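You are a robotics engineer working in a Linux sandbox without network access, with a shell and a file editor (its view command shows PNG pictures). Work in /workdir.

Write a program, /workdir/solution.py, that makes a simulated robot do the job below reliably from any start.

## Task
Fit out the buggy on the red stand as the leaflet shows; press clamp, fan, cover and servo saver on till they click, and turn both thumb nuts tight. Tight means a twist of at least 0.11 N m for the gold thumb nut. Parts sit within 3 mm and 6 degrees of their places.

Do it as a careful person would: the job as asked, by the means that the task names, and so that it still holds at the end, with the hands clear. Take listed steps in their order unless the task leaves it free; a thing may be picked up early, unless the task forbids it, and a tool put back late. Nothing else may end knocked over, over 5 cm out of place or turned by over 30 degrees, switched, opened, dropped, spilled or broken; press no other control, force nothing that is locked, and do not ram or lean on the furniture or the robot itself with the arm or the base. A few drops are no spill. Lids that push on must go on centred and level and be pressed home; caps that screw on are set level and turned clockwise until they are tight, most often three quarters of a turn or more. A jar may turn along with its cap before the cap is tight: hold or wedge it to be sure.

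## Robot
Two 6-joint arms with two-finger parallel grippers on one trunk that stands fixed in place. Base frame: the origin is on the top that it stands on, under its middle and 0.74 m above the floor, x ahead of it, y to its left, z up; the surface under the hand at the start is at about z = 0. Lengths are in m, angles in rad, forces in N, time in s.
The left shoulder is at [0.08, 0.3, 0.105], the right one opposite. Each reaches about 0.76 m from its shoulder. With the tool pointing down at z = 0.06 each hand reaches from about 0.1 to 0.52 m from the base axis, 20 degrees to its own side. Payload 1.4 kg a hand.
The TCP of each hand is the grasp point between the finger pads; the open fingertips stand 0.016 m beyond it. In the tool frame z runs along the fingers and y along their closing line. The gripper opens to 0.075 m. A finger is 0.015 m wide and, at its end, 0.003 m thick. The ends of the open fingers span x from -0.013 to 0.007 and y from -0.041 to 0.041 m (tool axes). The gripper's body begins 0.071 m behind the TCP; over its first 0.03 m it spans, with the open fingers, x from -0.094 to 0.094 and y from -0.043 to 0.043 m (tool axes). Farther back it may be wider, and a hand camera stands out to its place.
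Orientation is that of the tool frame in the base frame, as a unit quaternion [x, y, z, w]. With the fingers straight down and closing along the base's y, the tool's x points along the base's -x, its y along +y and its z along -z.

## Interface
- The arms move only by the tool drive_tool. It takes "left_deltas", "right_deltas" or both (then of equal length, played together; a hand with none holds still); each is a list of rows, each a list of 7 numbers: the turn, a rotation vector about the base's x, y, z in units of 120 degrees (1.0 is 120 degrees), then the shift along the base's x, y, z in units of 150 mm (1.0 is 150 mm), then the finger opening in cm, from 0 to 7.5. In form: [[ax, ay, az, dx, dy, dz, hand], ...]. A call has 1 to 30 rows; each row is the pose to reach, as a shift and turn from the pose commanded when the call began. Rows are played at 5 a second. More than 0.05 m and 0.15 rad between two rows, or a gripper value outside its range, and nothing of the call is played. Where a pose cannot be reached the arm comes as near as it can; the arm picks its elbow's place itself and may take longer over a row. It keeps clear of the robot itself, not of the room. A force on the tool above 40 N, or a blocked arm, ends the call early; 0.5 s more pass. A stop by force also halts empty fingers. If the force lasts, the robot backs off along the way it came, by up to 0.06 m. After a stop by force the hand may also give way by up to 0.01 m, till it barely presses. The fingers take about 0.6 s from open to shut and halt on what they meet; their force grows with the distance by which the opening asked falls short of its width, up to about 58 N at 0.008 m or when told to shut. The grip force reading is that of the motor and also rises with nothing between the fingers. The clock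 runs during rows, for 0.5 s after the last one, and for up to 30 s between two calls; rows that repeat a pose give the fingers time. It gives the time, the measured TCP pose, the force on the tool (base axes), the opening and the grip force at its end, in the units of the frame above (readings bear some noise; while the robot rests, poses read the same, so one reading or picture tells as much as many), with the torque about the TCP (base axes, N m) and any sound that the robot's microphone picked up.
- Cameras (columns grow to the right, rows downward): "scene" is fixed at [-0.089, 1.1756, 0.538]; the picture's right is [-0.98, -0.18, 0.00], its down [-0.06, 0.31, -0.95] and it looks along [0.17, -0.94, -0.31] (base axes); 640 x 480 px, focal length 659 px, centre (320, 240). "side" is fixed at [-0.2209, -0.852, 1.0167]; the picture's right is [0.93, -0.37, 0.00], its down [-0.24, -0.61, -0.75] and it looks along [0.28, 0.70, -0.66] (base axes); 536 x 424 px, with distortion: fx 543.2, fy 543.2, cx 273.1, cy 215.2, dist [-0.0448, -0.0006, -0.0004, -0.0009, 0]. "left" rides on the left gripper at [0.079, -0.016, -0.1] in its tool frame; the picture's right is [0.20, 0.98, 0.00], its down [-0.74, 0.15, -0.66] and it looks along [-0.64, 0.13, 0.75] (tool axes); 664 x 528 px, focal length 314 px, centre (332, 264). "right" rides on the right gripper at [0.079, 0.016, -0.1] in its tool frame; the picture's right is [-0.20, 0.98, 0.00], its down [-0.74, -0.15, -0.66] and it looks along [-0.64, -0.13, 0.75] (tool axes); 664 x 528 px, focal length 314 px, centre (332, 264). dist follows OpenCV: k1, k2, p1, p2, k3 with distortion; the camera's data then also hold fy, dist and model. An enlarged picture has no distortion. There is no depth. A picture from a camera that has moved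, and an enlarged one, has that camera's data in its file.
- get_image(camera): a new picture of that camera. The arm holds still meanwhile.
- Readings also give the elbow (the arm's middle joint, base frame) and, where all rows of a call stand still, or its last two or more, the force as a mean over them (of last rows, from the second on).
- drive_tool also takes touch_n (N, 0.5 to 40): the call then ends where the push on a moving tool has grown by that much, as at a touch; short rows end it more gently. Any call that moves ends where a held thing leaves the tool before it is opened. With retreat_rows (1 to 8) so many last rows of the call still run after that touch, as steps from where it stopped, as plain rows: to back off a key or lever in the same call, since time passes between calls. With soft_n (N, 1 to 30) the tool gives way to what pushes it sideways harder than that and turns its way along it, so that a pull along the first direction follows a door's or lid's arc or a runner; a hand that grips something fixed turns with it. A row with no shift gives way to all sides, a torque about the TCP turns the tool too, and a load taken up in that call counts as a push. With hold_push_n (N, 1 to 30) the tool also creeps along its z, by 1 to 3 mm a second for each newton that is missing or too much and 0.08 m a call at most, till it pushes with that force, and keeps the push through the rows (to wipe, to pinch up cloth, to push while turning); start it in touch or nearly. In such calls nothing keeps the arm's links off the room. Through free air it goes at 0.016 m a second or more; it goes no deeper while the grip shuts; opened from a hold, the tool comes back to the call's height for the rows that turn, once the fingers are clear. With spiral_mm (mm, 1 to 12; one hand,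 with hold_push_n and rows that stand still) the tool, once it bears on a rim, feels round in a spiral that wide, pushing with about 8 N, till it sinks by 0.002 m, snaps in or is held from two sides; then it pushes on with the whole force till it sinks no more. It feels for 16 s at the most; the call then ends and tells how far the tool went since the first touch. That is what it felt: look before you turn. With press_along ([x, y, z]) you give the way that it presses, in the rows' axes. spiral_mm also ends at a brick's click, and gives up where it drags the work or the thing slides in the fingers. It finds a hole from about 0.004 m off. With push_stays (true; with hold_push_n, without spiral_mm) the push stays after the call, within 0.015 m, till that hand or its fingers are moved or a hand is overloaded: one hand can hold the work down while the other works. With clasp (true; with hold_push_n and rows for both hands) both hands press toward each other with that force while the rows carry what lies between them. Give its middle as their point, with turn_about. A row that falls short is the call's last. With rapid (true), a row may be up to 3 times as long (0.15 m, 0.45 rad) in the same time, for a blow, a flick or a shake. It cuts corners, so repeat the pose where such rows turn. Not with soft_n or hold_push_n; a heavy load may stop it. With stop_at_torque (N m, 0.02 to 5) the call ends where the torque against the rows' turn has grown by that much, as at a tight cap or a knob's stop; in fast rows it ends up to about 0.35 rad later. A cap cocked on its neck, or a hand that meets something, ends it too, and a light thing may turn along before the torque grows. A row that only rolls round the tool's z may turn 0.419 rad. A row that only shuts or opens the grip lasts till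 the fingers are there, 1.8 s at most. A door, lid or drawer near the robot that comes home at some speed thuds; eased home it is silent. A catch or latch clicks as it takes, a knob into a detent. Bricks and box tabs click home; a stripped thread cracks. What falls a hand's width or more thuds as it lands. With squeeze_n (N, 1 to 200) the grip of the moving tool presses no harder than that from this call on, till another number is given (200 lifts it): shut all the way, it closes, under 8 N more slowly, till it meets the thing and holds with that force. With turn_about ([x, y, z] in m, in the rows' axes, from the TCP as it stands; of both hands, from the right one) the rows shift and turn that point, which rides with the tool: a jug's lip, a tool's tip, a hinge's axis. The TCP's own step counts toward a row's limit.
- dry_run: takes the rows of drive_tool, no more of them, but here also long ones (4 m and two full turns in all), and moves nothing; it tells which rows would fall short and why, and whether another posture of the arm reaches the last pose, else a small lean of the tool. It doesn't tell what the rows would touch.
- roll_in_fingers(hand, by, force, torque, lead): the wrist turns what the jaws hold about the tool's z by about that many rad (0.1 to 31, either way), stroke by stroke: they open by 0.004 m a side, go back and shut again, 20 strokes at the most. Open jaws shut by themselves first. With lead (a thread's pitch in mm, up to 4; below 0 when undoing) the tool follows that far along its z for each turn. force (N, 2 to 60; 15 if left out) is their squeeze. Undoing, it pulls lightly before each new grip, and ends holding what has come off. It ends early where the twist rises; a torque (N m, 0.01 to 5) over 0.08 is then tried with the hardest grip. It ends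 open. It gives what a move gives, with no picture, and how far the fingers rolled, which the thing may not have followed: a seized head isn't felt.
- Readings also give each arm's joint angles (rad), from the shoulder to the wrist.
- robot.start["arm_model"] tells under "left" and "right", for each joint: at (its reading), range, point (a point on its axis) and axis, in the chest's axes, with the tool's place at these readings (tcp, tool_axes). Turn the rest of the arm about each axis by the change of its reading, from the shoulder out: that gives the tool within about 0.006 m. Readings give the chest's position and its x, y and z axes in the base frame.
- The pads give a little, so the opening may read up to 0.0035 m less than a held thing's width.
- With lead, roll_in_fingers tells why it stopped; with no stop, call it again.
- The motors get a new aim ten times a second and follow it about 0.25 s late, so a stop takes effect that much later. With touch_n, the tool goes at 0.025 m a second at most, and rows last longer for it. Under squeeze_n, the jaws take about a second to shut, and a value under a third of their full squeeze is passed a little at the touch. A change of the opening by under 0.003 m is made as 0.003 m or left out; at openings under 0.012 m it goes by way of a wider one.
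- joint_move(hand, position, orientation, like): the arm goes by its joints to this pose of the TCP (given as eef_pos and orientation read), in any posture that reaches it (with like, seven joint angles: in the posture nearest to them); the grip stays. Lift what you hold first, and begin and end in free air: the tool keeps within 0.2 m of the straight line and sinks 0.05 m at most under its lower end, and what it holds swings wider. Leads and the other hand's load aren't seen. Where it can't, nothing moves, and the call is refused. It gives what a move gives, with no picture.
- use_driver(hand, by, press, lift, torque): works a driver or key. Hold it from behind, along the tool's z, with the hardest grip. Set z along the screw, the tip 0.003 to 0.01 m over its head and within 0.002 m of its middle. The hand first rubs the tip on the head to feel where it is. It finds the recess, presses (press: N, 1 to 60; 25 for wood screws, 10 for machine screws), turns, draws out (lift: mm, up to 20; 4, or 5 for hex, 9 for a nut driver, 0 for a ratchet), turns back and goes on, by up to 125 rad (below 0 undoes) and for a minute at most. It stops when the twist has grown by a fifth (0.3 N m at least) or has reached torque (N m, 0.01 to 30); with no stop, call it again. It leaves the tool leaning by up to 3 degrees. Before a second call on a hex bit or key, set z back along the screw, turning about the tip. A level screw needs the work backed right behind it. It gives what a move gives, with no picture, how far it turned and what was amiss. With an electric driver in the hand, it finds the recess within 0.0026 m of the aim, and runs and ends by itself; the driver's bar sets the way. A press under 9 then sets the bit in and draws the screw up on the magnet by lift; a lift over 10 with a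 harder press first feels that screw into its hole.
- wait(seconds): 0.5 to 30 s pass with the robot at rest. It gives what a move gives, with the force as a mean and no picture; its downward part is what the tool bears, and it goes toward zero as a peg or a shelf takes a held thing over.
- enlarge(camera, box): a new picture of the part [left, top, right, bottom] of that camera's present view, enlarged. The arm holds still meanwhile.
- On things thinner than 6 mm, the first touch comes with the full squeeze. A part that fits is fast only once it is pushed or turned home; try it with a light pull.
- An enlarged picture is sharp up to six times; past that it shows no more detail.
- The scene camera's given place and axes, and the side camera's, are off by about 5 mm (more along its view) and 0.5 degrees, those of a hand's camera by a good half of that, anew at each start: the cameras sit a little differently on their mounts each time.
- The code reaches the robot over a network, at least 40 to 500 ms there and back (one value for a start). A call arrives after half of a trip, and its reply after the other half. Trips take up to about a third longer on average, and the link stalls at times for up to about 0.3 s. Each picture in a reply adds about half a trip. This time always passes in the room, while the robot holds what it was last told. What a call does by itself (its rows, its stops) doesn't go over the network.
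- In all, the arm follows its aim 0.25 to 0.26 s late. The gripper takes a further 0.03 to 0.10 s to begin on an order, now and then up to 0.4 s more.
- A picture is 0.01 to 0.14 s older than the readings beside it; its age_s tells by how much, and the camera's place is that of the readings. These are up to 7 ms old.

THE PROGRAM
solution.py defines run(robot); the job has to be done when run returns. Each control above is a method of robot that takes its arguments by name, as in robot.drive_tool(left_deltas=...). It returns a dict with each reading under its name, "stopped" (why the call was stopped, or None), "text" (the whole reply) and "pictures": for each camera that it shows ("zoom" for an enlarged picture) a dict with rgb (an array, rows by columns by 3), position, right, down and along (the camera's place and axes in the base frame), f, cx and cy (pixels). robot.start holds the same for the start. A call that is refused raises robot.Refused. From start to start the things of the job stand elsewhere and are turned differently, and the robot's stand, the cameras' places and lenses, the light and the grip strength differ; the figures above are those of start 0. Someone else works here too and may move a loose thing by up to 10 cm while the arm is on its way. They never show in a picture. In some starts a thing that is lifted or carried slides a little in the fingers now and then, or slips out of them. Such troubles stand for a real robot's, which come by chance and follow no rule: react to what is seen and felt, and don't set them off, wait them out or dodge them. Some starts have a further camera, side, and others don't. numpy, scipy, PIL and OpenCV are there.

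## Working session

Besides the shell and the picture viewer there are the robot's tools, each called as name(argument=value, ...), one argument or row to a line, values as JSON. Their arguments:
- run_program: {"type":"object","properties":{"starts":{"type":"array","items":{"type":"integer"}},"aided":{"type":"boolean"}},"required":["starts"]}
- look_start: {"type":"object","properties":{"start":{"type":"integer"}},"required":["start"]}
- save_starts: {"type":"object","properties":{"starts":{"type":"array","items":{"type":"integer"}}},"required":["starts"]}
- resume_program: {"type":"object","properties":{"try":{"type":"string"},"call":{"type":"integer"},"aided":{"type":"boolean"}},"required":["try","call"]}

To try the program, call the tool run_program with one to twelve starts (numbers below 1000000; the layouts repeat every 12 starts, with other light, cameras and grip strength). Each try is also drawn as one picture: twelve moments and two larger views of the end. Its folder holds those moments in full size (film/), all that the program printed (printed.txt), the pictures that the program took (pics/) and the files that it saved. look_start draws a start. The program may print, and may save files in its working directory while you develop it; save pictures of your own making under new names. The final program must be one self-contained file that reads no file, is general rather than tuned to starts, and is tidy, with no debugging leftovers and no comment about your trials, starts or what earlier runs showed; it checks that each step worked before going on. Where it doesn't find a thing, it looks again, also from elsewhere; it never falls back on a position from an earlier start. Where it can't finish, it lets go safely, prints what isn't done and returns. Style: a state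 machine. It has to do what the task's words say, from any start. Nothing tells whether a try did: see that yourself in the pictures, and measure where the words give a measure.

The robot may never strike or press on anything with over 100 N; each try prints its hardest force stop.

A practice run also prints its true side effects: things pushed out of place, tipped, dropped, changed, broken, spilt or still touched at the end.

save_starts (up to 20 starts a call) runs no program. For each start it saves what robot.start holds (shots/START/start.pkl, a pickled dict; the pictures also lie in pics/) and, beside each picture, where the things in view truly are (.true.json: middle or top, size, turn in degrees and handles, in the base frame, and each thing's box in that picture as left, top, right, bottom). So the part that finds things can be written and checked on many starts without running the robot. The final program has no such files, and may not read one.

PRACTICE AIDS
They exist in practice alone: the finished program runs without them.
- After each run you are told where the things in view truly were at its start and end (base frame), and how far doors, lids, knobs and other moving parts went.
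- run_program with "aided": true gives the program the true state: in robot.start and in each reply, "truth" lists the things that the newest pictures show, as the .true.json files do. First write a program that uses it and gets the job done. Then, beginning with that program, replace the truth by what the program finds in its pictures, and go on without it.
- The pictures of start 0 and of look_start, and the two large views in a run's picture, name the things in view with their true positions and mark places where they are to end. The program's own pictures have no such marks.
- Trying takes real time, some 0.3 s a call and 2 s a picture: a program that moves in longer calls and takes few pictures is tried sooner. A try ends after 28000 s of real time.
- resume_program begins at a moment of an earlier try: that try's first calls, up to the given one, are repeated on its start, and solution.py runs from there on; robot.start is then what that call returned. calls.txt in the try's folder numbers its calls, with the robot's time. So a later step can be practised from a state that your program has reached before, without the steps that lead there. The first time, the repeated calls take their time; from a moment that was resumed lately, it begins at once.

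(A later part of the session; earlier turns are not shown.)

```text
truly, parts that move: front right buggy wheel turns from 0 (shut) to 360 (open) degrees: -0 at the start, -0 to -0 on the way, 0 at the end; front left buggy wheel turns from 0 (shut) to 360 (open) degrees: -0 at the start, -0 to -0 on the way, 0 at the end; rear right buggy wheel turns from 0 (shut) to 360 (open) degrees: -0 at the start, -0 to -0 on the way, 0 at the end; rear left buggy wheel turns from 0 (shut) to 360 (open) degrees: -0 at the start, -0 to -0 on the way, 0 at the end; brown spares carton left bottom flap turns from 90 (shut) to 0 (open) degrees: 0 at the start, 0 to 0 on the way, 0 at the end; brown spares carton front bottom flap turns from 90 (shut) to 0 (open) degrees: 0 at the start, 0 to 0 on the way, 0 at the end; brown spares carton left wall turns from 90 (shut) to 0 (open) degrees: 2 at the start, 2 to 2 on the way, 2 at the end
  523 s: the motor is fitted
  622 s: the clamp is fitted
  676 s: the speed controller is fitted
  826 s: the fan is fitted
  834 s: setback, as the receiver is not where it was
  914 s: the receiver is fitted
  974 s: the cover is fitted
 1054 s: the servo is fitted
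 1113 s: the servo saver is fitted
 1217 s: the pack is fitted
 1263 s: the strap is fitted
 1551 s: the thumb nut is fitted
 1865 s: the thumb nut is fitted
 1871 s: 12 of 12 parts are fitted

start 141: the program ran to its end; ended at 1847 s after 944 calls; force stops 0; side effects: none; picture: runs/054_start141/film.png
truly, at the start (base frame, m): silver buggy motor middle [0.415, -0.186, 0.018], turned 94.0 degrees; orange speed controller middle [0.355, 0.242, 0.012], turned 103.0 degrees; purple receiver middle [0.254, 0.342, 0.008], turned -19.0 degrees; red banded servo middle [0.074, 0.143, 0.021], turned -156.0 degrees; long stick pack middle [0.132, -0.009, 0.012], turned 101.0 degrees; blue battery strap middle [0.151, -0.179, 0.007], turned -14.0 degrees; red finned motor clamp middle [0.396, -0.059, 0.013], turned 95.0 degrees; black cooling fan middle [0.432, 0.25, 0.006], turned 71.0 degrees; clear receiver cover middle [0.211, 0.205, 0.01], turned -8.0 degrees; white servo saver middle [0.139, 0.202, 0.006], turned -157.0 degrees; gold thumb nut middle [0.285, -0.163, 0.006], turned -4.0 degrees; gold thumb nut middle [0.015, 0.088, 0.006], turned -146.0 degrees; club address label middle [0.45, -0.358, 0.075], turned -90.0 degrees; label feeder middle [0.476, -0.358, 0.038], turned -90.0 degrees; front right buggy wheel middle [0.357, 0.175, 0.062], turned to -0.0 degrees (shut 0.0, open 360.0); boxed shocks middle [0.292, -0.32, 0.011], turned -90.0 degrees
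truly, at the end (base frame, m): silver buggy motor middle [0.304, -0.022, 0.063], turned 0.0 degrees; orange speed controller middle [0.301, 0.028, 0.055], turned -90.0 degrees; purple receiver middle [0.302, 0.076, 0.051], turned -89.0 degrees; red banded servo middle [0.302, 0.121, 0.064], turned -90.0 degrees; long stick pack middle [0.233, 0.045, 0.055], turned -90.0 degrees; blue battery strap middle [0.234, 0.044, 0.074], turned 90.0 degrees; red finned motor clamp middle [0.3, -0.023, 0.077], turned -90.0 degrees; black cooling fan middle [0.301, 0.028, 0.069], turned 0.0 degrees; clear receiver cover middle [0.302, 0.076, 0.053], turned -90.0 degrees; white servo saver middle [0.292, 0.129, 0.086], turned -90.0 degrees; gold thumb nut middle [0.234, -0.035, 0.076], turned 18.0 degrees; gold thumb nut middle [0.234, 0.125, 0.076], turned -87.0 degrees; brown spares carton left bottom flap middle [0.2, -0.535, 0.008], turned to 0.0 degrees (shut 90.0, open 0.0); brown spares carton left wall middle [0.282, -0.535, 0.008], turned to 2.0 degrees (shut 90.0, open 0.0); brown spares carton front bottom flap middle [0.196, -0.565, 0.002], turned to 0.0 degrees (shut 90.0, open 0.0); boxed servo middle [0.192, -0.398, 0.013], turned -90.0 degrees
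truly, parts that move: front right buggy wheel turns from 0 (shut) to 360 (open) degrees: -0 at the start, -0 to -0 on the way, -0 at the end; front left buggy wheel turns from 0 (shut) to 360 (open) degrees: -0 at the start, -0 to -0 on the way, -0 at the end; rear right buggy wheel turns from 0 (shut) to 360 (open) degrees: -0 at the start, -0 to -0 on the way, -0 at the end; rear left buggy wheel turns from 0 (shut) to 360 (open) degrees: -0 at the start, -0 to -0 on the way, -0 at the end; brown spares carton left bottom flap turns from 90 (shut) to 0 (open) degrees: 0 at the start, 0 to 0 on the way, 0 at the end; brown spares carton left wall turns from 90 (shut) to 0 (open) degrees: 2 at the start, 2 to 2 on the way, 2 at the end; brown spares carton front bottom flap turns from 90 (shut) to 0 (open) degrees: 0 at the start, 0 to 0 on the way, 0 at the end
  410 s: the motor is fitted
  537 s: the clamp is fitted
  594 s: the speed controller is fitted
  648 s: the fan is fitted
  691 s: the receiver is fitted
  699 s: setback, as the cover is not where it was
  799 s: the cover is fitted
  841 s: the servo is fitted
 1015 s: the servo saver is fitted
 1138 s: the pack is fitted
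 1188 s: the strap is fitted
 1469 s: the thumb nut is fitted
 1842 s: the thumb nut is fitted
 1847 s: 12 of 12 parts are fitted

start 142: the program ran to its end; ended at 1791 s after 848 calls; force stops 0; side effects: none; picture: runs/054_start142/film.png
truly, at the start (base frame, m): silver buggy motor middle [0.412, -0.019, 0.018], turned 138.0 degrees; orange speed controller middle [0.307, 0.222, 0.012], turned 135.0 degrees; purple receiver middle [0.121, 0.122, 0.008], turned 110.0 degrees; red banded servo middle [0.146, 0.234, 0.021], turned -151.0 degrees; long stick pack middle [0.186, -0.159, 0.012], turned -15.0 degrees; blue battery strap middle [0.191, -0.226, 0.007], turned 1.0 degrees; red finned motor clamp middle [0.39, -0.151, 0.013], turned 117.0 degrees; black cooling fan middle [0.352, 0.289, 0.006], turned 177.0 degrees; clear receiver cover middle [0.116, -0.006, 0.01], turned -91.0 degrees; white servo saver middle [0.178, 0.024, 0.006], turned -27.0 degrees; gold thumb nut middle [0.298, 0.284, 0.006], turned 53.0 degrees; gold thumb nut middle [0.364, -0.3, 0.006], turned 135.0 degrees; club address label middle [0.45, -0.358, 0.075], turned -90.0 degrees; label feeder middle [0.476, -0.358, 0.038], turned -90.0 degrees; front right buggy wheel middle [0.357, 0.175, 0.062], turned to -0.0 degrees (shut 0.0, open 360.0); boxed shocks middle [0.292, -0.32, 0.011], turned -90.0 degrees
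truly, at the end (base frame, m): silver buggy motor middle [0.303, -0.023, 0.063], turned -1.0 degrees; orange speed controller middle [0.301, 0.028, 0.055], turned 90.0 degrees; purple receiver middle [0.302, 0.076, 0.051], turned -90.0 degrees; red banded servo middle [0.303, 0.121, 0.064], turned -91.0 degrees; long stick pack middle [0.233, 0.046, 0.055], turned -90.0 degrees; blue battery strap middle [0.234, 0.045, 0.074], turned -91.0 degrees; red finned motor clamp middle [0.3, -0.023, 0.077], turned 89.0 degrees; black cooling fan middle [0.301, 0.028, 0.069], turned 89.0 degrees; clear receiver cover middle [0.302, 0.076, 0.053], turned -90.0 degrees; white servo saver middle [0.293, 0.13, 0.086], turned -90.0 degrees; gold thumb nut middle [0.233, -0.035, 0.076], turned 116.0 degrees; gold thumb nut middle [0.235, 0.125, 0.076], turned -148.0 degrees; brown spares carton left bottom flap middle [0.2, -0.535, 0.008], turned to 0.0 degrees (shut 90.0, open 0.0); brown spares carton left wall middle [0.282, -0.535, 0.008], turned to 2.0 degrees (shut 90.0, open 0.0); brown spares carton front bottom flap middle [0.196, -0.565, 0.002], turned to 0.0 degrees (shut 90.0, open 0.0); boxed servo middle [0.192, -0.398, 0.013], turned -90.0 degrees
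truly, parts that move: front right buggy wheel turns from 0 (shut) to 360 (open) degrees: -0 at the start, -0 to -0 on the way, -0 at the end; front left buggy wheel turns from 0 (shut) to 360 (open) degrees: -0 at the start, -63.9 to -0 on the way, -63.9 at the end; rear right buggy wheel turns from 0 (shut) to 360 (open) degrees: -0 at the start, -0 to -0 on the way, -0 at the end; rear left buggy wheel turns from 0 (shut) to 360 (open) degrees: -0 at the start, -0 to -0 on the way, -0 at the end; brown spares carton left bottom flap turns from 90 (shut) to 0 (open) degrees: 0 at the start, 0 to 0 on the way, 0 at the end; brown spares carton left wall turns from 90 (shut) to 0 (open) degrees: 2 at the start, 2 to 2 on the way, 2 at the end; brown spares carton front bottom flap turns from 90 (shut) to 0 (open) degrees: 0 at the start, 0 to 0 on the way, 0 at the end
  364 s: the motor is fitted
  486 s: the clamp is fitted
  499 s: setback, as the speed controller is not where it was
  552 s: the speed controller is fitted
  609 s: the fan is fitted
  656 s: the receiver is fitted
  714 s: the cover is fitted
  914 s: the servo is fitted
 1008 s: the servo saver is fitted
 1105 s: the pack is fitted
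 1151 s: the strap is fitted
 1431 s: the thumb nut is fitted
 1785 s: the thumb nut is fitted
 1791 s: 12 of 12 parts are fitted

start 143: the program ran to its end; ended at 1754 s after 892 calls; force stops 0; side effects: none; picture: runs/054_start143/film.png
truly, at the start (base frame, m): silver buggy motor middle [0.269, -0.157, 0.018], turned -8.0 degrees; orange speed controller middle [0.31, -0.077, 0.012], turned 32.0 degrees; purple receiver middle [0.428, 0.025, 0.008], turned 163.0 degrees; red banded servo middle [0.185, 0.246, 0.021], turned -100.0 degrees; long stick pack middle [0.117, -0.137, 0.012], turned -33.0 degrees; blue battery strap middle [0.368, -0.269, 0.007], turned 89.0 degrees; red finned motor clamp middle [0.448, -0.23, 0.013], turned 95.0 degrees; black cooling fan middle [0.272, 0.206, 0.006], turned -175.0 degrees; clear receiver cover middle [0.162, 0.324, 0.01], turned -164.0 degrees; white servo saver middle [0.37, -0.011, 0.006], turned 55.0 degrees; gold thumb nut middle [0.378, 0.317, 0.006], turned -20.0 degrees; gold thumb nut middle [0.384, -0.087, 0.006], turned 109.0 degrees; club address label middle [0.45, -0.358, 0.075], turned -90.0 degrees; label feeder middle [0.476, -0.358, 0.038], turned -90.0 degrees; front right buggy wheel middle [0.357, 0.175, 0.062], turned to -0.0 degrees (shut 0.0, open 360.0); boxed shocks middle [0.292, -0.32, 0.011], turned -90.0 degrees
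truly, at the end (base frame, m): silver buggy motor middle [0.303, -0.024, 0.063], turned 1.0 degrees; orange speed controller middle [0.301, 0.027, 0.055], turned 90.0 degrees; purple receiver middle [0.302, 0.075, 0.051], turned -90.0 degrees; red banded servo middle [0.302, 0.12, 0.064], turned -90.0 degrees; long stick pack middle [0.234, 0.044, 0.055], turned -90.0 degrees; blue battery strap middle [0.234, 0.044, 0.074], turned -90.0 degrees; red finned motor clamp middle [0.3, -0.024, 0.077], turned 91.0 degrees; black cooling fan middle [0.301, 0.027, 0.069], turned 90.0 degrees; clear receiver cover middle [0.302, 0.075, 0.053], turned 90.0 degrees; white servo saver middle [0.292, 0.128, 0.086], turned -90.0 degrees; gold thumb nut middle [0.234, -0.036, 0.076], turned 25.0 degrees; gold thumb nut middle [0.234, 0.124, 0.076], turned 76.0 degrees; brown spares carton left bottom flap middle [0.2, -0.535, 0.008], turned to 0.0 degrees (shut 90.0, open 0.0); brown spares carton left wall middle [0.282, -0.535, 0.008], turned to 2.0 degrees (shut 90.0, open 0.0); brown spares carton front bottom flap middle [0.196, -0.565, 0.002], turned to 0.0 degrees (shut 90.0, open 0.0); boxed servo middle [0.192, -0.398, 0.013], turned -90.0 degrees
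truly, parts that move: front right buggy wheel turns from 0 (shut) to 360 (open) degrees: -0 at the start, -0.3 to -0 on the way, -0.3 at the end; front left buggy wheel turns from 0 (shut) to 360 (open) degrees: -0 at the start, -0.3 to -0 on the way, -0.3 at the end; rear right buggy wheel turns from 0 (shut) to 360 (open) degrees: -0 at the start, -0.3 to -0 on the way, -0.3 at the end; rear left buggy wheel turns from 0 (shut) to 360 (open) degrees: -0 at the start, -0 to 0.4 on the way, 0 at the end; brown spares carton left bottom flap turns from 90 (shut) to 0 (open) degrees: 0 at the start, 0 to 0 on the way, 0 at the end; brown spares carton left wall turns from 90 (shut) to 0 (open) degrees: 2 at the start, 2 to 2 on the way, 2 at the end; brown spares carton front bottom flap turns from 90 (shut) to 0 (open) degrees: 0 at the start, 0 to 0 on the way, 0 at the end
  399 s: the motor is fitted
  504 s: the clamp is fitted
  712 s: the speed controller is fitted
  788 s: the fan is fitted
  834 s: the receiver is fitted
  920 s: the cover is fitted
 1002 s: the servo is fitted
 1052 s: the servo saver is fitted
 1105 s: the pack is fitted
 1229 s: the strap is fitted
 1496 s: the thumb nut is fitted
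 1749 s: the thumb nut is fitted
 1754 s: 12 of 12 parts are fitted

start 144: the program ran to its end; ended at 1971 s after 980 calls; force stops 0; side effects: none; picture: runs/054_start144/film.png
truly, at the start (base frame, m): silver buggy motor middle [0.443, -0.128, 0.018], turned 143.0 degrees; orange speed controller middle [0.433, 0.221, 0.012], turned -56.0 degrees; purple receiver middle [0.275, 0.191, 0.008], turned -146.0 degrees; red banded servo middle [0.018, 0.131, 0.021], turned -117.0 degrees; long stick pack middle [0.136, -0.084, 0.012], turned 150.0 degrees; blue battery strap middle [0.185, -0.185, 0.007], turned -3.0 degrees; red finned motor clamp middle [0.384, -0.251, 0.013], turned -30.0 degrees; black cooling fan middle [0.326, 0.214, 0.006], turned 95.0 degrees; clear receiver cover middle [0.184, 0.25, 0.01], turned 82.0 degrees; white servo saver middle [0.357, 0.263, 0.006], turned -55.0 degrees; gold thumb nut middle [0.3, 0.297, 0.006], turned 148.0 degrees; club address label middle [0.45, -0.358, 0.075], turned -90.0 degrees; label feeder middle [0.476, -0.358, 0.038], turned -90.0 degrees; front right buggy wheel middle [0.357, 0.175, 0.062], turned to -0.0 degrees (shut 0.0, open 360.0); boxed shocks middle [0.292, -0.32, 0.011], turned -90.0 degrees; boxed bearings middle [0.342, -0.398, 0.012], turned -90.0 degrees
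truly, at the end (base frame, m): silver buggy motor middle [0.303, -0.023, 0.063], turned -1.0 degrees; orange speed controller middle [0.302, 0.027, 0.055], turned -90.0 degrees; purple receiver middle [0.303, 0.075, 0.051], turned -90.0 degrees; red banded servo middle [0.303, 0.121, 0.064], turned -90.0 degrees; long stick pack middle [0.235, 0.046, 0.055], turned -90.0 degrees; blue battery strap middle [0.234, 0.046, 0.074], turned -91.0 degrees; red finned motor clamp middle [0.3, -0.023, 0.077], turned 89.0 degrees; black cooling fan middle [0.302, 0.027, 0.069], turned -1.0 degrees; clear receiver cover middle [0.302, 0.076, 0.053], turned -90.0 degrees; white servo saver middle [0.293, 0.129, 0.086], turned -91.0 degrees; gold thumb nut middle [0.234, -0.035, 0.076], turned 23.0 degrees; gold thumb nut middle [0.235, 0.125, 0.076], turned -112.0 degrees; brown spares carton left bottom flap middle [0.2, -0.535, 0.008], turned to 0.0 degrees (shut 90.0, open 0.0); brown spares carton left wall middle [0.282, -0.535, 0.008], turned to 2.0 degrees (shut 90.0, open 0.0); brown spares carton front bottom flap middle [0.196, -0.565, 0.002], turned to 0.0 degrees (shut 90.0, open 0.0); boxed servo middle [0.192, -0.398, 0.013], turned -90.0 degrees
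truly, parts that move: front right buggy wheel turns from 0 (shut) to 360 (open) degrees: -0 at the start, -0 to -0 on the way, 0 at the end; front left buggy wheel turns from 0 (shut) to 360 (open) degrees: -0 at the start, -0 to -0 on the way, 0 at the end; brown spares carton left bottom flap turns from 90 (shut) to 0 (open) degrees: 0 at the start, 0 to 0 on the way, 0 at the end; rear right buggy wheel turns from 0 (shut) to 360 (open) degrees: -0 at the start, -0 to -0 on the way, 0 at the end; rear left buggy wheel turns from 0 (shut) to 360 (open) degrees: -0 at the start, -1.5 to -0 on the way, -1.5 at the end; brown spares carton left wall turns from 90 (shut) to 0 (open) degrees: 2 at the start, 2 to 2 on the way, 2 at the end; brown spares carton front bottom flap turns from 90 (shut) to 0 (open) degrees: 0 at the start, 0 to 0 on the way, 0 at the end
  418 s: the motor is fitted
  511 s: the clamp is fitted
  592 s: the speed controller is fitted
  680 s: the fan is fitted
 1016 s: the receiver is fitted
 1064 s: the cover is fitted
 1108 s: the servo is fitted
 1191 s: the servo saver is fitted
 1297 s: the pack is fitted
 1421 s: the strap is fitted
 1684 s: the thumb nut is fitted
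 1966 s: the thumb nut is fitted
 1971 s: 12 of 12 parts are fitted

start 145: the program ran to its end; ended at 35 s after 2 calls; force stops 0; side effects: none; picture: runs/054_start145/film.png
truly, at the start (base frame, m): silver buggy motor middle [0.455, 0.148, 0.018], turned -167.0 degrees; orange speed controller middle [0.244, 0.513, 0.012], turned -131.0 degrees; purple receiver middle [0.397, 0.503, 0.008], turned -142.0 degrees; red banded servo middle [0.103, 0.458, 0.021], turned 74.0 degrees; long stick pack middle [0.174, 0.192, 0.012], turned 21.0 degrees; blue battery strap middle [0.19, -0.003, 0.007], turned 2.0 degrees; red finned motor clamp middle [0.338, 0.099, 0.013], turned 31.0 degrees; black cooling fan middle [0.428, 0.413, 0.006], turned -154.0 degrees; clear receiver cover middle [0.351, 0.564, 0.01], turned -74.0 degrees; white servo saver middle [0.207, 0.367, 0.006], turned 165.0 degrees; gold thumb nut middle [0.128, 0.082, 0.006], turned -42.0 degrees; gold thumb nut middle [0.178, 0.471, 0.006], turned 115.0 degrees; brown spares carton left top flap middle [0.414, -0.285, 0.008], turned to 0.0 degrees (shut 90.0, open 0.0); brown spares carton front top flap middle [0.418, -0.315, 0.002], turned to 0.0 degrees (shut 90.0, open 0.0); brown spares carton left wall middle [0.332, -0.285, 0.008], turned to 2.0 degrees (shut 90.0, open 0.0); boxed bearings middle [0.392, -0.148, 0.012], turned -90.0 degrees
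truly, at the end (base frame, m): silver buggy motor middle [0.455, 0.148, 0.018], turned -167.0 degrees; orange speed controller middle [0.244, 0.513, 0.012], turned -131.0 degrees; purple receiver middle [0.397, 0.503, 0.008], turned -142.0 degrees; red banded servo middle [0.103, 0.458, 0.021], turned 74.0 degrees; long stick pack middle [0.174, 0.192, 0.012], turned 21.0 degrees; blue battery strap middle [0.19, -0.003, 0.007], turned 2.0 degrees; red finned motor clamp middle [0.338, 0.099, 0.013], turned 31.0 degrees; black cooling fan middle [0.428, 0.413, 0.006], turned -154.0 degrees; clear receiver cover middle [0.351, 0.564, 0.01], turned -74.0 degrees; white servo saver middle [0.207, 0.367, 0.006], turned 165.0 degrees; gold thumb nut middle [0.128, 0.082, 0.006], turned -42.0 degrees; gold thumb nut middle [0.178, 0.471, 0.006], turned 115.0 degrees; front left buggy wheel middle [0.233, 0.425, 0.062], turned to -0.0 degrees (shut 0.0, open 360.0); front right buggy wheel middle [0.407, 0.425, 0.062], turned to -0.0 degrees (shut 0.0, open 360.0); brown spares carton back bottom flap middle [0.246, -0.455, 0.011], turned to 0.0 degrees (shut 90.0, open 0.0); buggy chassis middle [0.32, 0.304, 0.076], turned -90.0 degrees
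truly, parts that move: brown spares carton left top flap turns from 90 (shut) to 0 (open) degrees: 0 at the start, 0 to 0 on the way, 0 at the end; brown spares carton front top flap turns from 90 (shut) to 0 (open) degrees: 0 at the start, 0 to 0 on the way, 0 at the end; brown spares carton left wall turns from 90 (shut) to 0 (open) degrees: 2 at the start, 2 to 2 on the way, 2 at the end; front left buggy wheel turns from 0 (shut) to 360 (open) degrees: -0 at the start, -0 to -0 on the way, -0 at the end; front right buggy wheel turns from 0 (shut) to 360 (open) degrees: -0 at the start, -0 to -0 on the way, -0 at the end; brown spares carton back bottom flap turns from 90 (shut) to 0 (open) degrees: 0 at the start, 0 to 0 on the way, 0 at the end; brown spares carton right bottom flap turns from 90 (shut) to 0 (open) degrees: -0 at the start, -0 to -0 on the way, -0 at the end
    4 s: setback, as the left arm has no free way
    4 s: setback, as the left arm has no free way
    4 s: setback, as the left arm has no free way
    4 s: setback, as the left arm has no free way
    4 s: setback, as the left arm has no free way
    4 s: setback, as the left arm has no free way
    4 s: setback, as the left arm has no free way
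    4 s: setback, as the left arm has no free way
    4 s: setback, as the left arm has no free way
    4 s: setback, as the left arm has no free way
    4 s: setback, as the left arm has no free way

start 146: the program ran to its end; ended at 2187 s after 1067 calls; force stops 0; side effects: none; picture: runs/054_start146/film.png
truly, at the start (base frame, m): silver buggy motor middle [0.51, -0.198, 0.018], turned 6.0 degrees; orange speed controller middle [0.37, 0.212, 0.012], turned -88.0 degrees; purple receiver middle [0.411, 0.029, 0.008], turned -6.0 degrees; red banded servo middle [0.305, 0.271, 0.021], turned 104.0 degrees; long stick pack middle [0.249, -0.122, 0.012], turned 34.0 degrees; blue battery strap middle [0.235, -0.237, 0.007], turned -17.0 degrees; red finned motor clamp middle [0.372, -0.17, 0.013], turned 90.0 degrees; clear receiver cover middle [0.362, 0.132, 0.01], turned -166.0 degrees; white servo saver middle [0.12, -0.069, 0.006], turned -152.0 degrees; gold thumb nut middle [0.061, -0.07, 0.006], turned -77.0 degrees; gold thumb nut middle [0.044, 0.109, 0.006], turned 3.0 degrees; club address label middle [0.45, -0.358, 0.075], turned -90.0 degrees; label feeder middle [0.476, -0.358, 0.038], turned -90.0 degrees; front right buggy wheel middle [0.357, 0.175, 0.062], turned to -0.0 degrees (shut 0.0, open 360.0); boxed shocks middle [0.292, -0.32, 0.011], turned -90.0 degrees; boxed bearings middle [0.342, -0.398, 0.012], turned -90.0 degrees
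truly, at the end (base frame, m): silver buggy motor middle [0.303, -0.023, 0.063], turned 0.0 degrees; orange speed controller middle [0.301, 0.027, 0.055], turned -91.0 degrees; purple receiver middle [0.303, 0.076, 0.051], turned -90.0 degrees; red banded servo middle [0.303, 0.12, 0.064], turned -91.0 degrees; long stick pack middle [0.235, 0.046, 0.055], turned -91.0 degrees; blue battery strap middle [0.234, 0.045, 0.074], turned 89.0 degrees; red finned motor clamp middle [0.299, -0.023, 0.077], turned 89.0 degrees; black cooling fan middle [0.301, 0.027, 0.069], turned -1.0 degrees; clear receiver cover middle [0.302, 0.076, 0.053], turned -90.0 degrees; white servo saver middle [0.293, 0.129, 0.086], turned -91.0 degrees; gold thumb nut middle [0.235, 0.125, 0.076], turned -45.0 degrees; gold thumb nut middle [0.233, -0.035, 0.076], turned 10.0 degrees; brown spares carton left bottom flap middle [0.2, -0.535, 0.008], turned to 0.0 degrees (shut 90.0, open 0.0); brown spares carton left wall middle [0.282, -0.535, 0.008], turned to 2.0 degrees (shut 90.0, open 0.0); brown spares carton front bottom flap middle [0.196, -0.565, 0.002], turned to 0.0 degrees (shut 90.0, open 0.0); boxed servo middle [0.192, -0.398, 0.013], turned -90.0 degrees
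truly, parts that move: front right buggy wheel turns from 0 (shut) to 360 (open) degrees: -0 at the start, -0 to 0.3 on the way, 0.3 at the end; front left buggy wheel turns from 0 (shut) to 360 (open) degrees: -0 at the start, -0 to -0 on the way, -0 at the end; brown spares carton left bottom flap turns from 90 (shut) to 0 (open) degrees: 0 at the start, 0 to 0 on the way, 0 at the end; rear right buggy wheel turns from 0 (shut) to 360 (open) degrees: -0 at the start, -0 to -0 on the way, 0 at the end; rear left buggy wheel turns from 0 (shut) to 360 (open) degrees: -0 at the start, -0 to -0 on the way, -0 at the end; brown spares carton left wall turns from 90 (shut) to 0 (open) degrees: 2 at the start, 2 to 2 on the way, 2 at the end; brown spares carton front bottom flap turns from 90 (shut) to 0 (open) degrees: 0 at the start, 0 to 0 on the way, 0 at the end; brown spares carton left top flap turns from 90 (shut) to 0 (open) degrees: 0 at the start, 0 to 0 on the way, 0 at the end
  432 s: the motor is fitted
  548 s: the clamp is fitted
  577 s: setback, as the left arm stopped: stopped in row 4 (left hand): the held thing left the tool; the commanded pose is now the measured one
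  596 s: setback, as the speed controller lies another way round
  646 s: setback, as the speed controller lies another way round
  750 s: the speed controller is fitted
 1110 s: the fan is fitted
 1158 s: the receiver is fitted
 1270 s: the cover is fitted
 1314 s: the servo is fitted
 1357 s: the servo saver is fitted
 1596 s: the pack is fitted
 1652 s: the strap is fitted
 1930 s: the thumb nut is fitted
 2182 s: the thumb nut is fitted
 2187 s: 12 of 12 parts are fitted
```

```bash
cd /workdir; cat runs/054_start145/out.txt | head -50; ls runs/054_start145; grep -n "def travel" -A70 src/s7_grasps.py | head -150
```

```text
1 60s TROUBLE the left arm has no free way
1 117s TROUBLE the left arm has no free way
1 174s TROUBLE the left arm has no free way
1 222s TROUBLE the left arm has no free way
1 252s TROUBLE the left arm has no free way
1 284s TROUBLE the left arm has no free way
1 342s TROUBLE the left arm has no free way
1 405s TROUBLE the left arm has no free way
1 480s TROUBLE the left arm has no free way
1 550s TROUBLE the left arm has no free way
1 607s TROUBLE the left arm has no free way
2 617s CHECKPOINT give_up 0
2 617s END cpu 136.1 step 0
calls.txt
ck2.pkl
film
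film.png
log.pkl
out.txt
pics
printed.txt
solution.py
72:    def travel(self, arm, q, gap=None):
73-        """Moves an arm to a posture, once the other one is out of the way."""
74-        self.park(self.other(arm))
75-        self.move(arm, q, gap)
76-
77-    def move(self, arm, q, gap=None):
78-        space = self.space(arm, gap or 0.0)
79-        way = arm.load and space.careful_route(arm.q, q, functools.partial(self.carrying_risks, arm)) or space.route(arm.q, q)
80-        if way is None:
81-            raise Trouble(f'the {arm.hand} arm has no free way')
82-        arm.sag = np.zeros(6)
83-        arm.follow([posture for corner in way[1:-1] for posture in (corner, corner)] + [q], gap)
84-        if joint_span(arm.q - q) > 0.012:
85-            note('off after travel', (arm.q - q) * 1000)  # DEV
86-            arm.relax()
87-            arm.follow([q])
88-
89-    def carrying_risks(self, arm, q):
90-        """How bad it would be in these postures if the load fell, from high up or not on the open table, or if it swung."""
91-        tools, points = arm.tool(q), corners_round(arm.load.kind, arm.held, 0)
92-        middles, ends = apply(tools @ arm.held, arm.load.kind.shape.middle), points[norm(points - TIP) > 0.05]
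93-        below = middles * (1, 1, 0)
94-        risks = middles[:, 2].clip(0.05) / 0.05 + np.minimum(openness_costs(self, below, arm.load), 4) + edge_costs(self, below)
95-        if len(ends):
96-            swung = apply(tools, np.vstack(apply(SWINGS, ends)))
97-            risks += 500 * (0.02 - distance_to(self.things(arm.load), swung, 0.02).min(-1).clip(0))
98-        return risks
99-
100-    def planned_space(self, arm, without):
101-        """The room that an arm will have once the other one is parked."""
102-        other = self.other(arm)
103-        spheres = np.vstack(arm_spheres(other.hand, other.frames(PARKED[other.hand]), OPEN))
104-        return Space(arm, self.things(without), spheres, OPEN)
105-
106-
107-def corners_round(kind, where, pad=0.012):
108-    return apply(where, np.array(list(itertools.product(*zip(kind.shape.low - pad, kind.shape.high + pad)))))
109-
110-
111-@functools.cache
112-def skin(kind):
113-    """Points all over a part."""
114-    points = np.vstack([kind.shape.surface(6 * MM)[0], kind.shape.corners])
115-    return points[np.unique(np.rint(points / (4 * MM)), axis=0, return_index=True)[1]]
116-
117-
118-@functools.cache
119-def fine_skin(kind):
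120-    return np.vstack([kind.shape.surface(kind.shape.radius / 15)[0], kind.shape.corners])
121-
122-
123-def pinch_poses(kind, heading, place, tilts):
124-    """The tool's poses in a part's frame, with the fingertips at a place and the hand tilted about their closing line."""
125-    spins = np.array([0, np.pi] if kind.turns == 1 or heading is None else [0])
126-    line = rot(0, -np.pi / 2) if heading is None else rot(2, (90 - heading) * DEG)
127-    r = line @ rot(2, spins)[:, None] @ DOWN @ rot(1, tilts)
128-    return pose(r, place - r @ TIP + Z * 0.0055 * np.abs(np.sin(tilts))[:, None] * (kind is STRAP)).reshape(-1, 4, 4)
129-
130-
131-def bites(kind, tools, width):
132-    """How far the fingers lap over what they close on, for the worse of the two."""
133-    x, y, z = np.moveaxis(apply(inv(tools), fine_skin(kind)), -1, 0)
134-    depth = np.min([FINGERTIP - z, 0.006 - x, x + 0.005 + 0.9 * (FINGERTIP - z)], 0)
135-    return np.min([np.where(side * y > width / 2 - 0.0012, depth, 0).max(1) for side in (-1, 1)], 0)
136-
137-
138-@functools.cache
139-def grasps(kind):
140-    """All ways to hold a kind of part, its symmetry aside: the tool's poses in its frame, the widths, the costs, and the
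141-    further costs of seating it that way. The saver's arm is best seen where it points to the camera's side."""
142-    found = []
```

```bash
cd /workdir; sed -n 1,140p src/s10_finder.py
```

```text
from s9_handling import *  # DEV
from devtruth import judge  # DEV

# ----------------------------------------------------------------------------------------------------------------------
# The table: how high unknown things may stand on it
# ----------------------------------------------------------------------------------------------------------------------
CELL = 0.008


class Table:
    def __init__(self, base):
        """Till the table is seen, all ahead of the arms' feet counts as piled up, and more so towards the back."""
        grid = np.stack(np.meshgrid(np.arange(-0.16, 0.8, CELL), np.arange(-0.85, 0.9, CELL), 0, indexing='ij'), -1)[:, :, 0]
        ahead = grid[..., 0]
        self.base, self.corner, self.cells = base, grid[0, 0], apply(base, grid)
        self.heights = np.where(ahead > 0.14, np.clip(0.12 + 2.2 * (ahead - 0.47), 0.12, 0.5), 0)
        self.bare, self.beyond = np.zeros((2,) + ahead.shape, bool)
        self.shaves = np.zeros(ahead.shape, int)
        reach = np.min([norm((grid - arm_base(hand))[..., :2]) for hand in HANDS], 0)
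        self.within_reach = self.cells[(ahead > -0.05) & (reach < 0.62)]

    def clutter(self):
        solid = np.where(self.heights < 0.025, ndimage.grey_opening(self.heights, (3, 3)), self.heights)
        return Relief(self.corner, CELL, solid), self.base

    def lower(self, cells, heights):
        self.heights[cells] = np.minimum(self.heights[cells], heights)
        vars(self).pop('clutter', None)

    def carve(self, record):
        """Nothing stands where the line of sight to bare wood passes."""
        wood = cv2.erode(np.uint8(record.colours & colour_bit('wood') > 0), np.ones((5, 5)))
        _, labels, sizes, _ = cv2.connectedComponentsWithStats(wood)
        wood = (sizes[labels, cv2.CC_STAT_AREA] > 1200) & (labels > 0)
        seen, up = np.float32(apply(inv(record.camera), self.cells)), np.float32(record.camera[2, :3])
        self.bare |= record.pick(wood, record.project(seen), False)
        cells, levels = self.heights > 0, np.arange(0, record.camera[2, 3], CELL, dtype=np.float32)
        free = record.pick(wood, record.project(seen[cells, None] + levels[:, None] * up), False)
        self.lower(cells, np.where(free, levels, np.inf).min(1))

    def trim(self):
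        """Nothing stands beyond the table's edges."""
        patches = ndimage.label(self.bare)[0]
        top = patches == np.bincount(patches[self.bare]).argmax()
        ends = [np.nonzero(top.sum(axis) > 5)[0][[0, -1]] for axis in (1, 0)]
        self.beyond[:] = True
        self.beyond[tuple(slice(first + 2, last - 1) for first, last in ends)] = False
        self.lower(self.beyond, 0)

    def lean_back(self):
        """The wall that seems to stand behind the buggy is the leaflet's easel, which leans back by 30 degrees."""
        deep = ndimage.binary_opening(self.heights > 0.1, np.ones((10, 1)))
        fronts, columns = deep.argmax(0), np.arange(deep.shape[1])
        middle = (np.abs(self.cells[fronts, columns, 1]) < 0.13) & deep.any(0)
        if middle.sum() > 20:
            line = np.polyval(stats.siegelslopes(fronts[middle], columns[middle]), columns)
            runs = ndimage.label(ndimage.binary_closing(deep.any(0) & (fronts > line - 2.5), np.ones(8)))[0]
            depth = (np.arange(len(deep))[:, None] - line) * CELL
            easel = (runs == np.median(runs[middle])) & (runs > 0) & (depth > -2 * CELL)
            self.lower(easel, np.clip(0.02 + 1.8 * depth[easel], 0.015, 0.3))

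    def shave(self, point):
        """Takes the clutter round a point to be a little smaller than it seems, as it always is by some unknown amount."""
        near = (norm((self.cells - point)[..., :2]) < 0.15) & (self.shaves < 2)
        self.shaves += near
        self.lower(near, ndimage.grey_erosion(self.heights, (3, 3))[near])

    def is_off(self, points):
        """Whether points lie beyond the table's edges."""
        index = (apply(inv(self.base), points) - self.corner)[..., :2] / CELL
        return ndimage.map_coordinates(np.uint8(self.beyond), np.moveaxis(index, -1, 0), order=0, mode='nearest') > 0

    def backdrop(self, record):
        """Marks what shows beyond the table's edges, where no wood can be seen round a part."""
        pixels = np.stack(np.meshgrid(*[np.arange(0, size, 4) + 1.5 for size in record.size]), -1)
        rays = record.rays(pixels) @ record.camera[:3, :3].T
        off = self.is_off(record.camera[:3, 3] + rays * record.camera[2, 3] / np.maximum(-rays[..., 2:], 0.01))
        off = cv2.resize(np.uint8(off), record.size.tolist(), interpolation=cv2.INTER_NEAREST)
        record.colours = record.colours | off * (record.colours > 0) * np.int32(colour_bit('backdrop'))

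    def under(self, shape, where, margin):
        """Marks the cells under a thing."""
        local = apply(inv(where), self.cells + Z * apply(where, shape.middle)[2])
        return norm(np.maximum(np.maximum(shape.low - local, local - shape.high), 0)) < margin

    def account_for(self, shape, where, margin):
        """A known thing is no clutter."""
        cells = self.under(shape, where, margin)
        self.bare |= cells
        self.lower(cells, 0)

    def depth_in(self, cells, points):
        """How far some marked cells reach round some points."""
        index = (apply(inv(self.base), points) - self.corner)[:, :2].T / CELL
        return ndimage.map_coordinates(ndimage.distance_transform_edt(ndimage.binary_closing(cells)), index, order=1) * CELL


# ----------------------------------------------------------------------------------------------------------------------
# Finding the buggy and the parts
# ----------------------------------------------------------------------------------------------------------------------
SMALL_LENS = Lens(LENS[2] / 3, LENS[:2] / 3, np.int32(LENS[:2] / 1.5))
KIT_RANGE, PROOF = 0.46, 0.38


@functools.cache
def buggy_marks():
    """Points of each of the buggy's telling colours that show from above."""
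    points, normals, colours = BUGGY.surface(10 * MM)
    eye, random = 10 * Z, np.random.default_rng(0)
    shown = (normals[:, 2] > 0.7) & (BUGGY.cast(eye, unit(points - eye).T)[0] * (norm(points - eye) - 0.001) < 1)
    return {name: np.float32(random.choice(points[shown & (colours == COLOUR_NAMES.index(name))], 30))
            for name in ('blue', 'stand', 'black', 'plate')}


def buggy_guess(record, cells, random):
    """The pose on the table at which a picture shows all the buggy's colours best, after its score."""
    gaps = {name: cv2.distanceTransform(np.uint8(record.colours & colour_bit(name) == 0), cv2.DIST_L2, 3).clip(0, 999)
            for name in buggy_marks()}
    places = np.c_[random.choice(cells, 40000)[:, :2], random.uniform(0, 2 * np.pi, 40000)]
    for leeway in (0.05, 0.035, 0.02, 0.012, 0.012):
        local, scores = np.float32(inv(record.camera) @ flat(places[:, 0], places[:, 1], 0, places[:, 2])), 1
        for name, marks in buggy_marks().items():
            nearness = np.where(record.colours > 0, np.exp(-(gaps[name] / (leeway * record.f)) ** 2), 0.3)
            scores = scores * record.pick(nearness, record.project(apply(local, marks)), 0.3).mean(1)
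        best = places[np.argsort(-scores)[:150]]
        places = (best[:, None] + random.normal(size=(150, 40, 3)) * leeway * np.array([0.25, 0.25, 2.5])).reshape(-1, 3)
    return scores.max(), flat(*best[0, :2], 0, best[0, 2])


def find_buggy(bench):
    """Looks down on one stretch of the table after another; gives an arm that has seen the buggy, and the buggy's pose."""
    stretches = (0.3, 0.15), (0.3, 0.35), (0.3, 0), (0.42, 0.2), (0.2, 0.5)
    for (ahead, aside), arm in itertools.product(stretches, bench.arms.values()):
        target = np.array([ahead, aside * SIDE[arm.hand], 0])
        patch = bench.table.within_reach[norm(bench.table.within_reach - target) < 0.2][::7]
        _, able, q = best_view(bench, [arm], patch, np.ones(len(patch)), [0.34, 0.38], [60, 70, 80], 0.05)
        if able:
            bench.travel(arm, q, OPEN)
            sight = arm.look()
```

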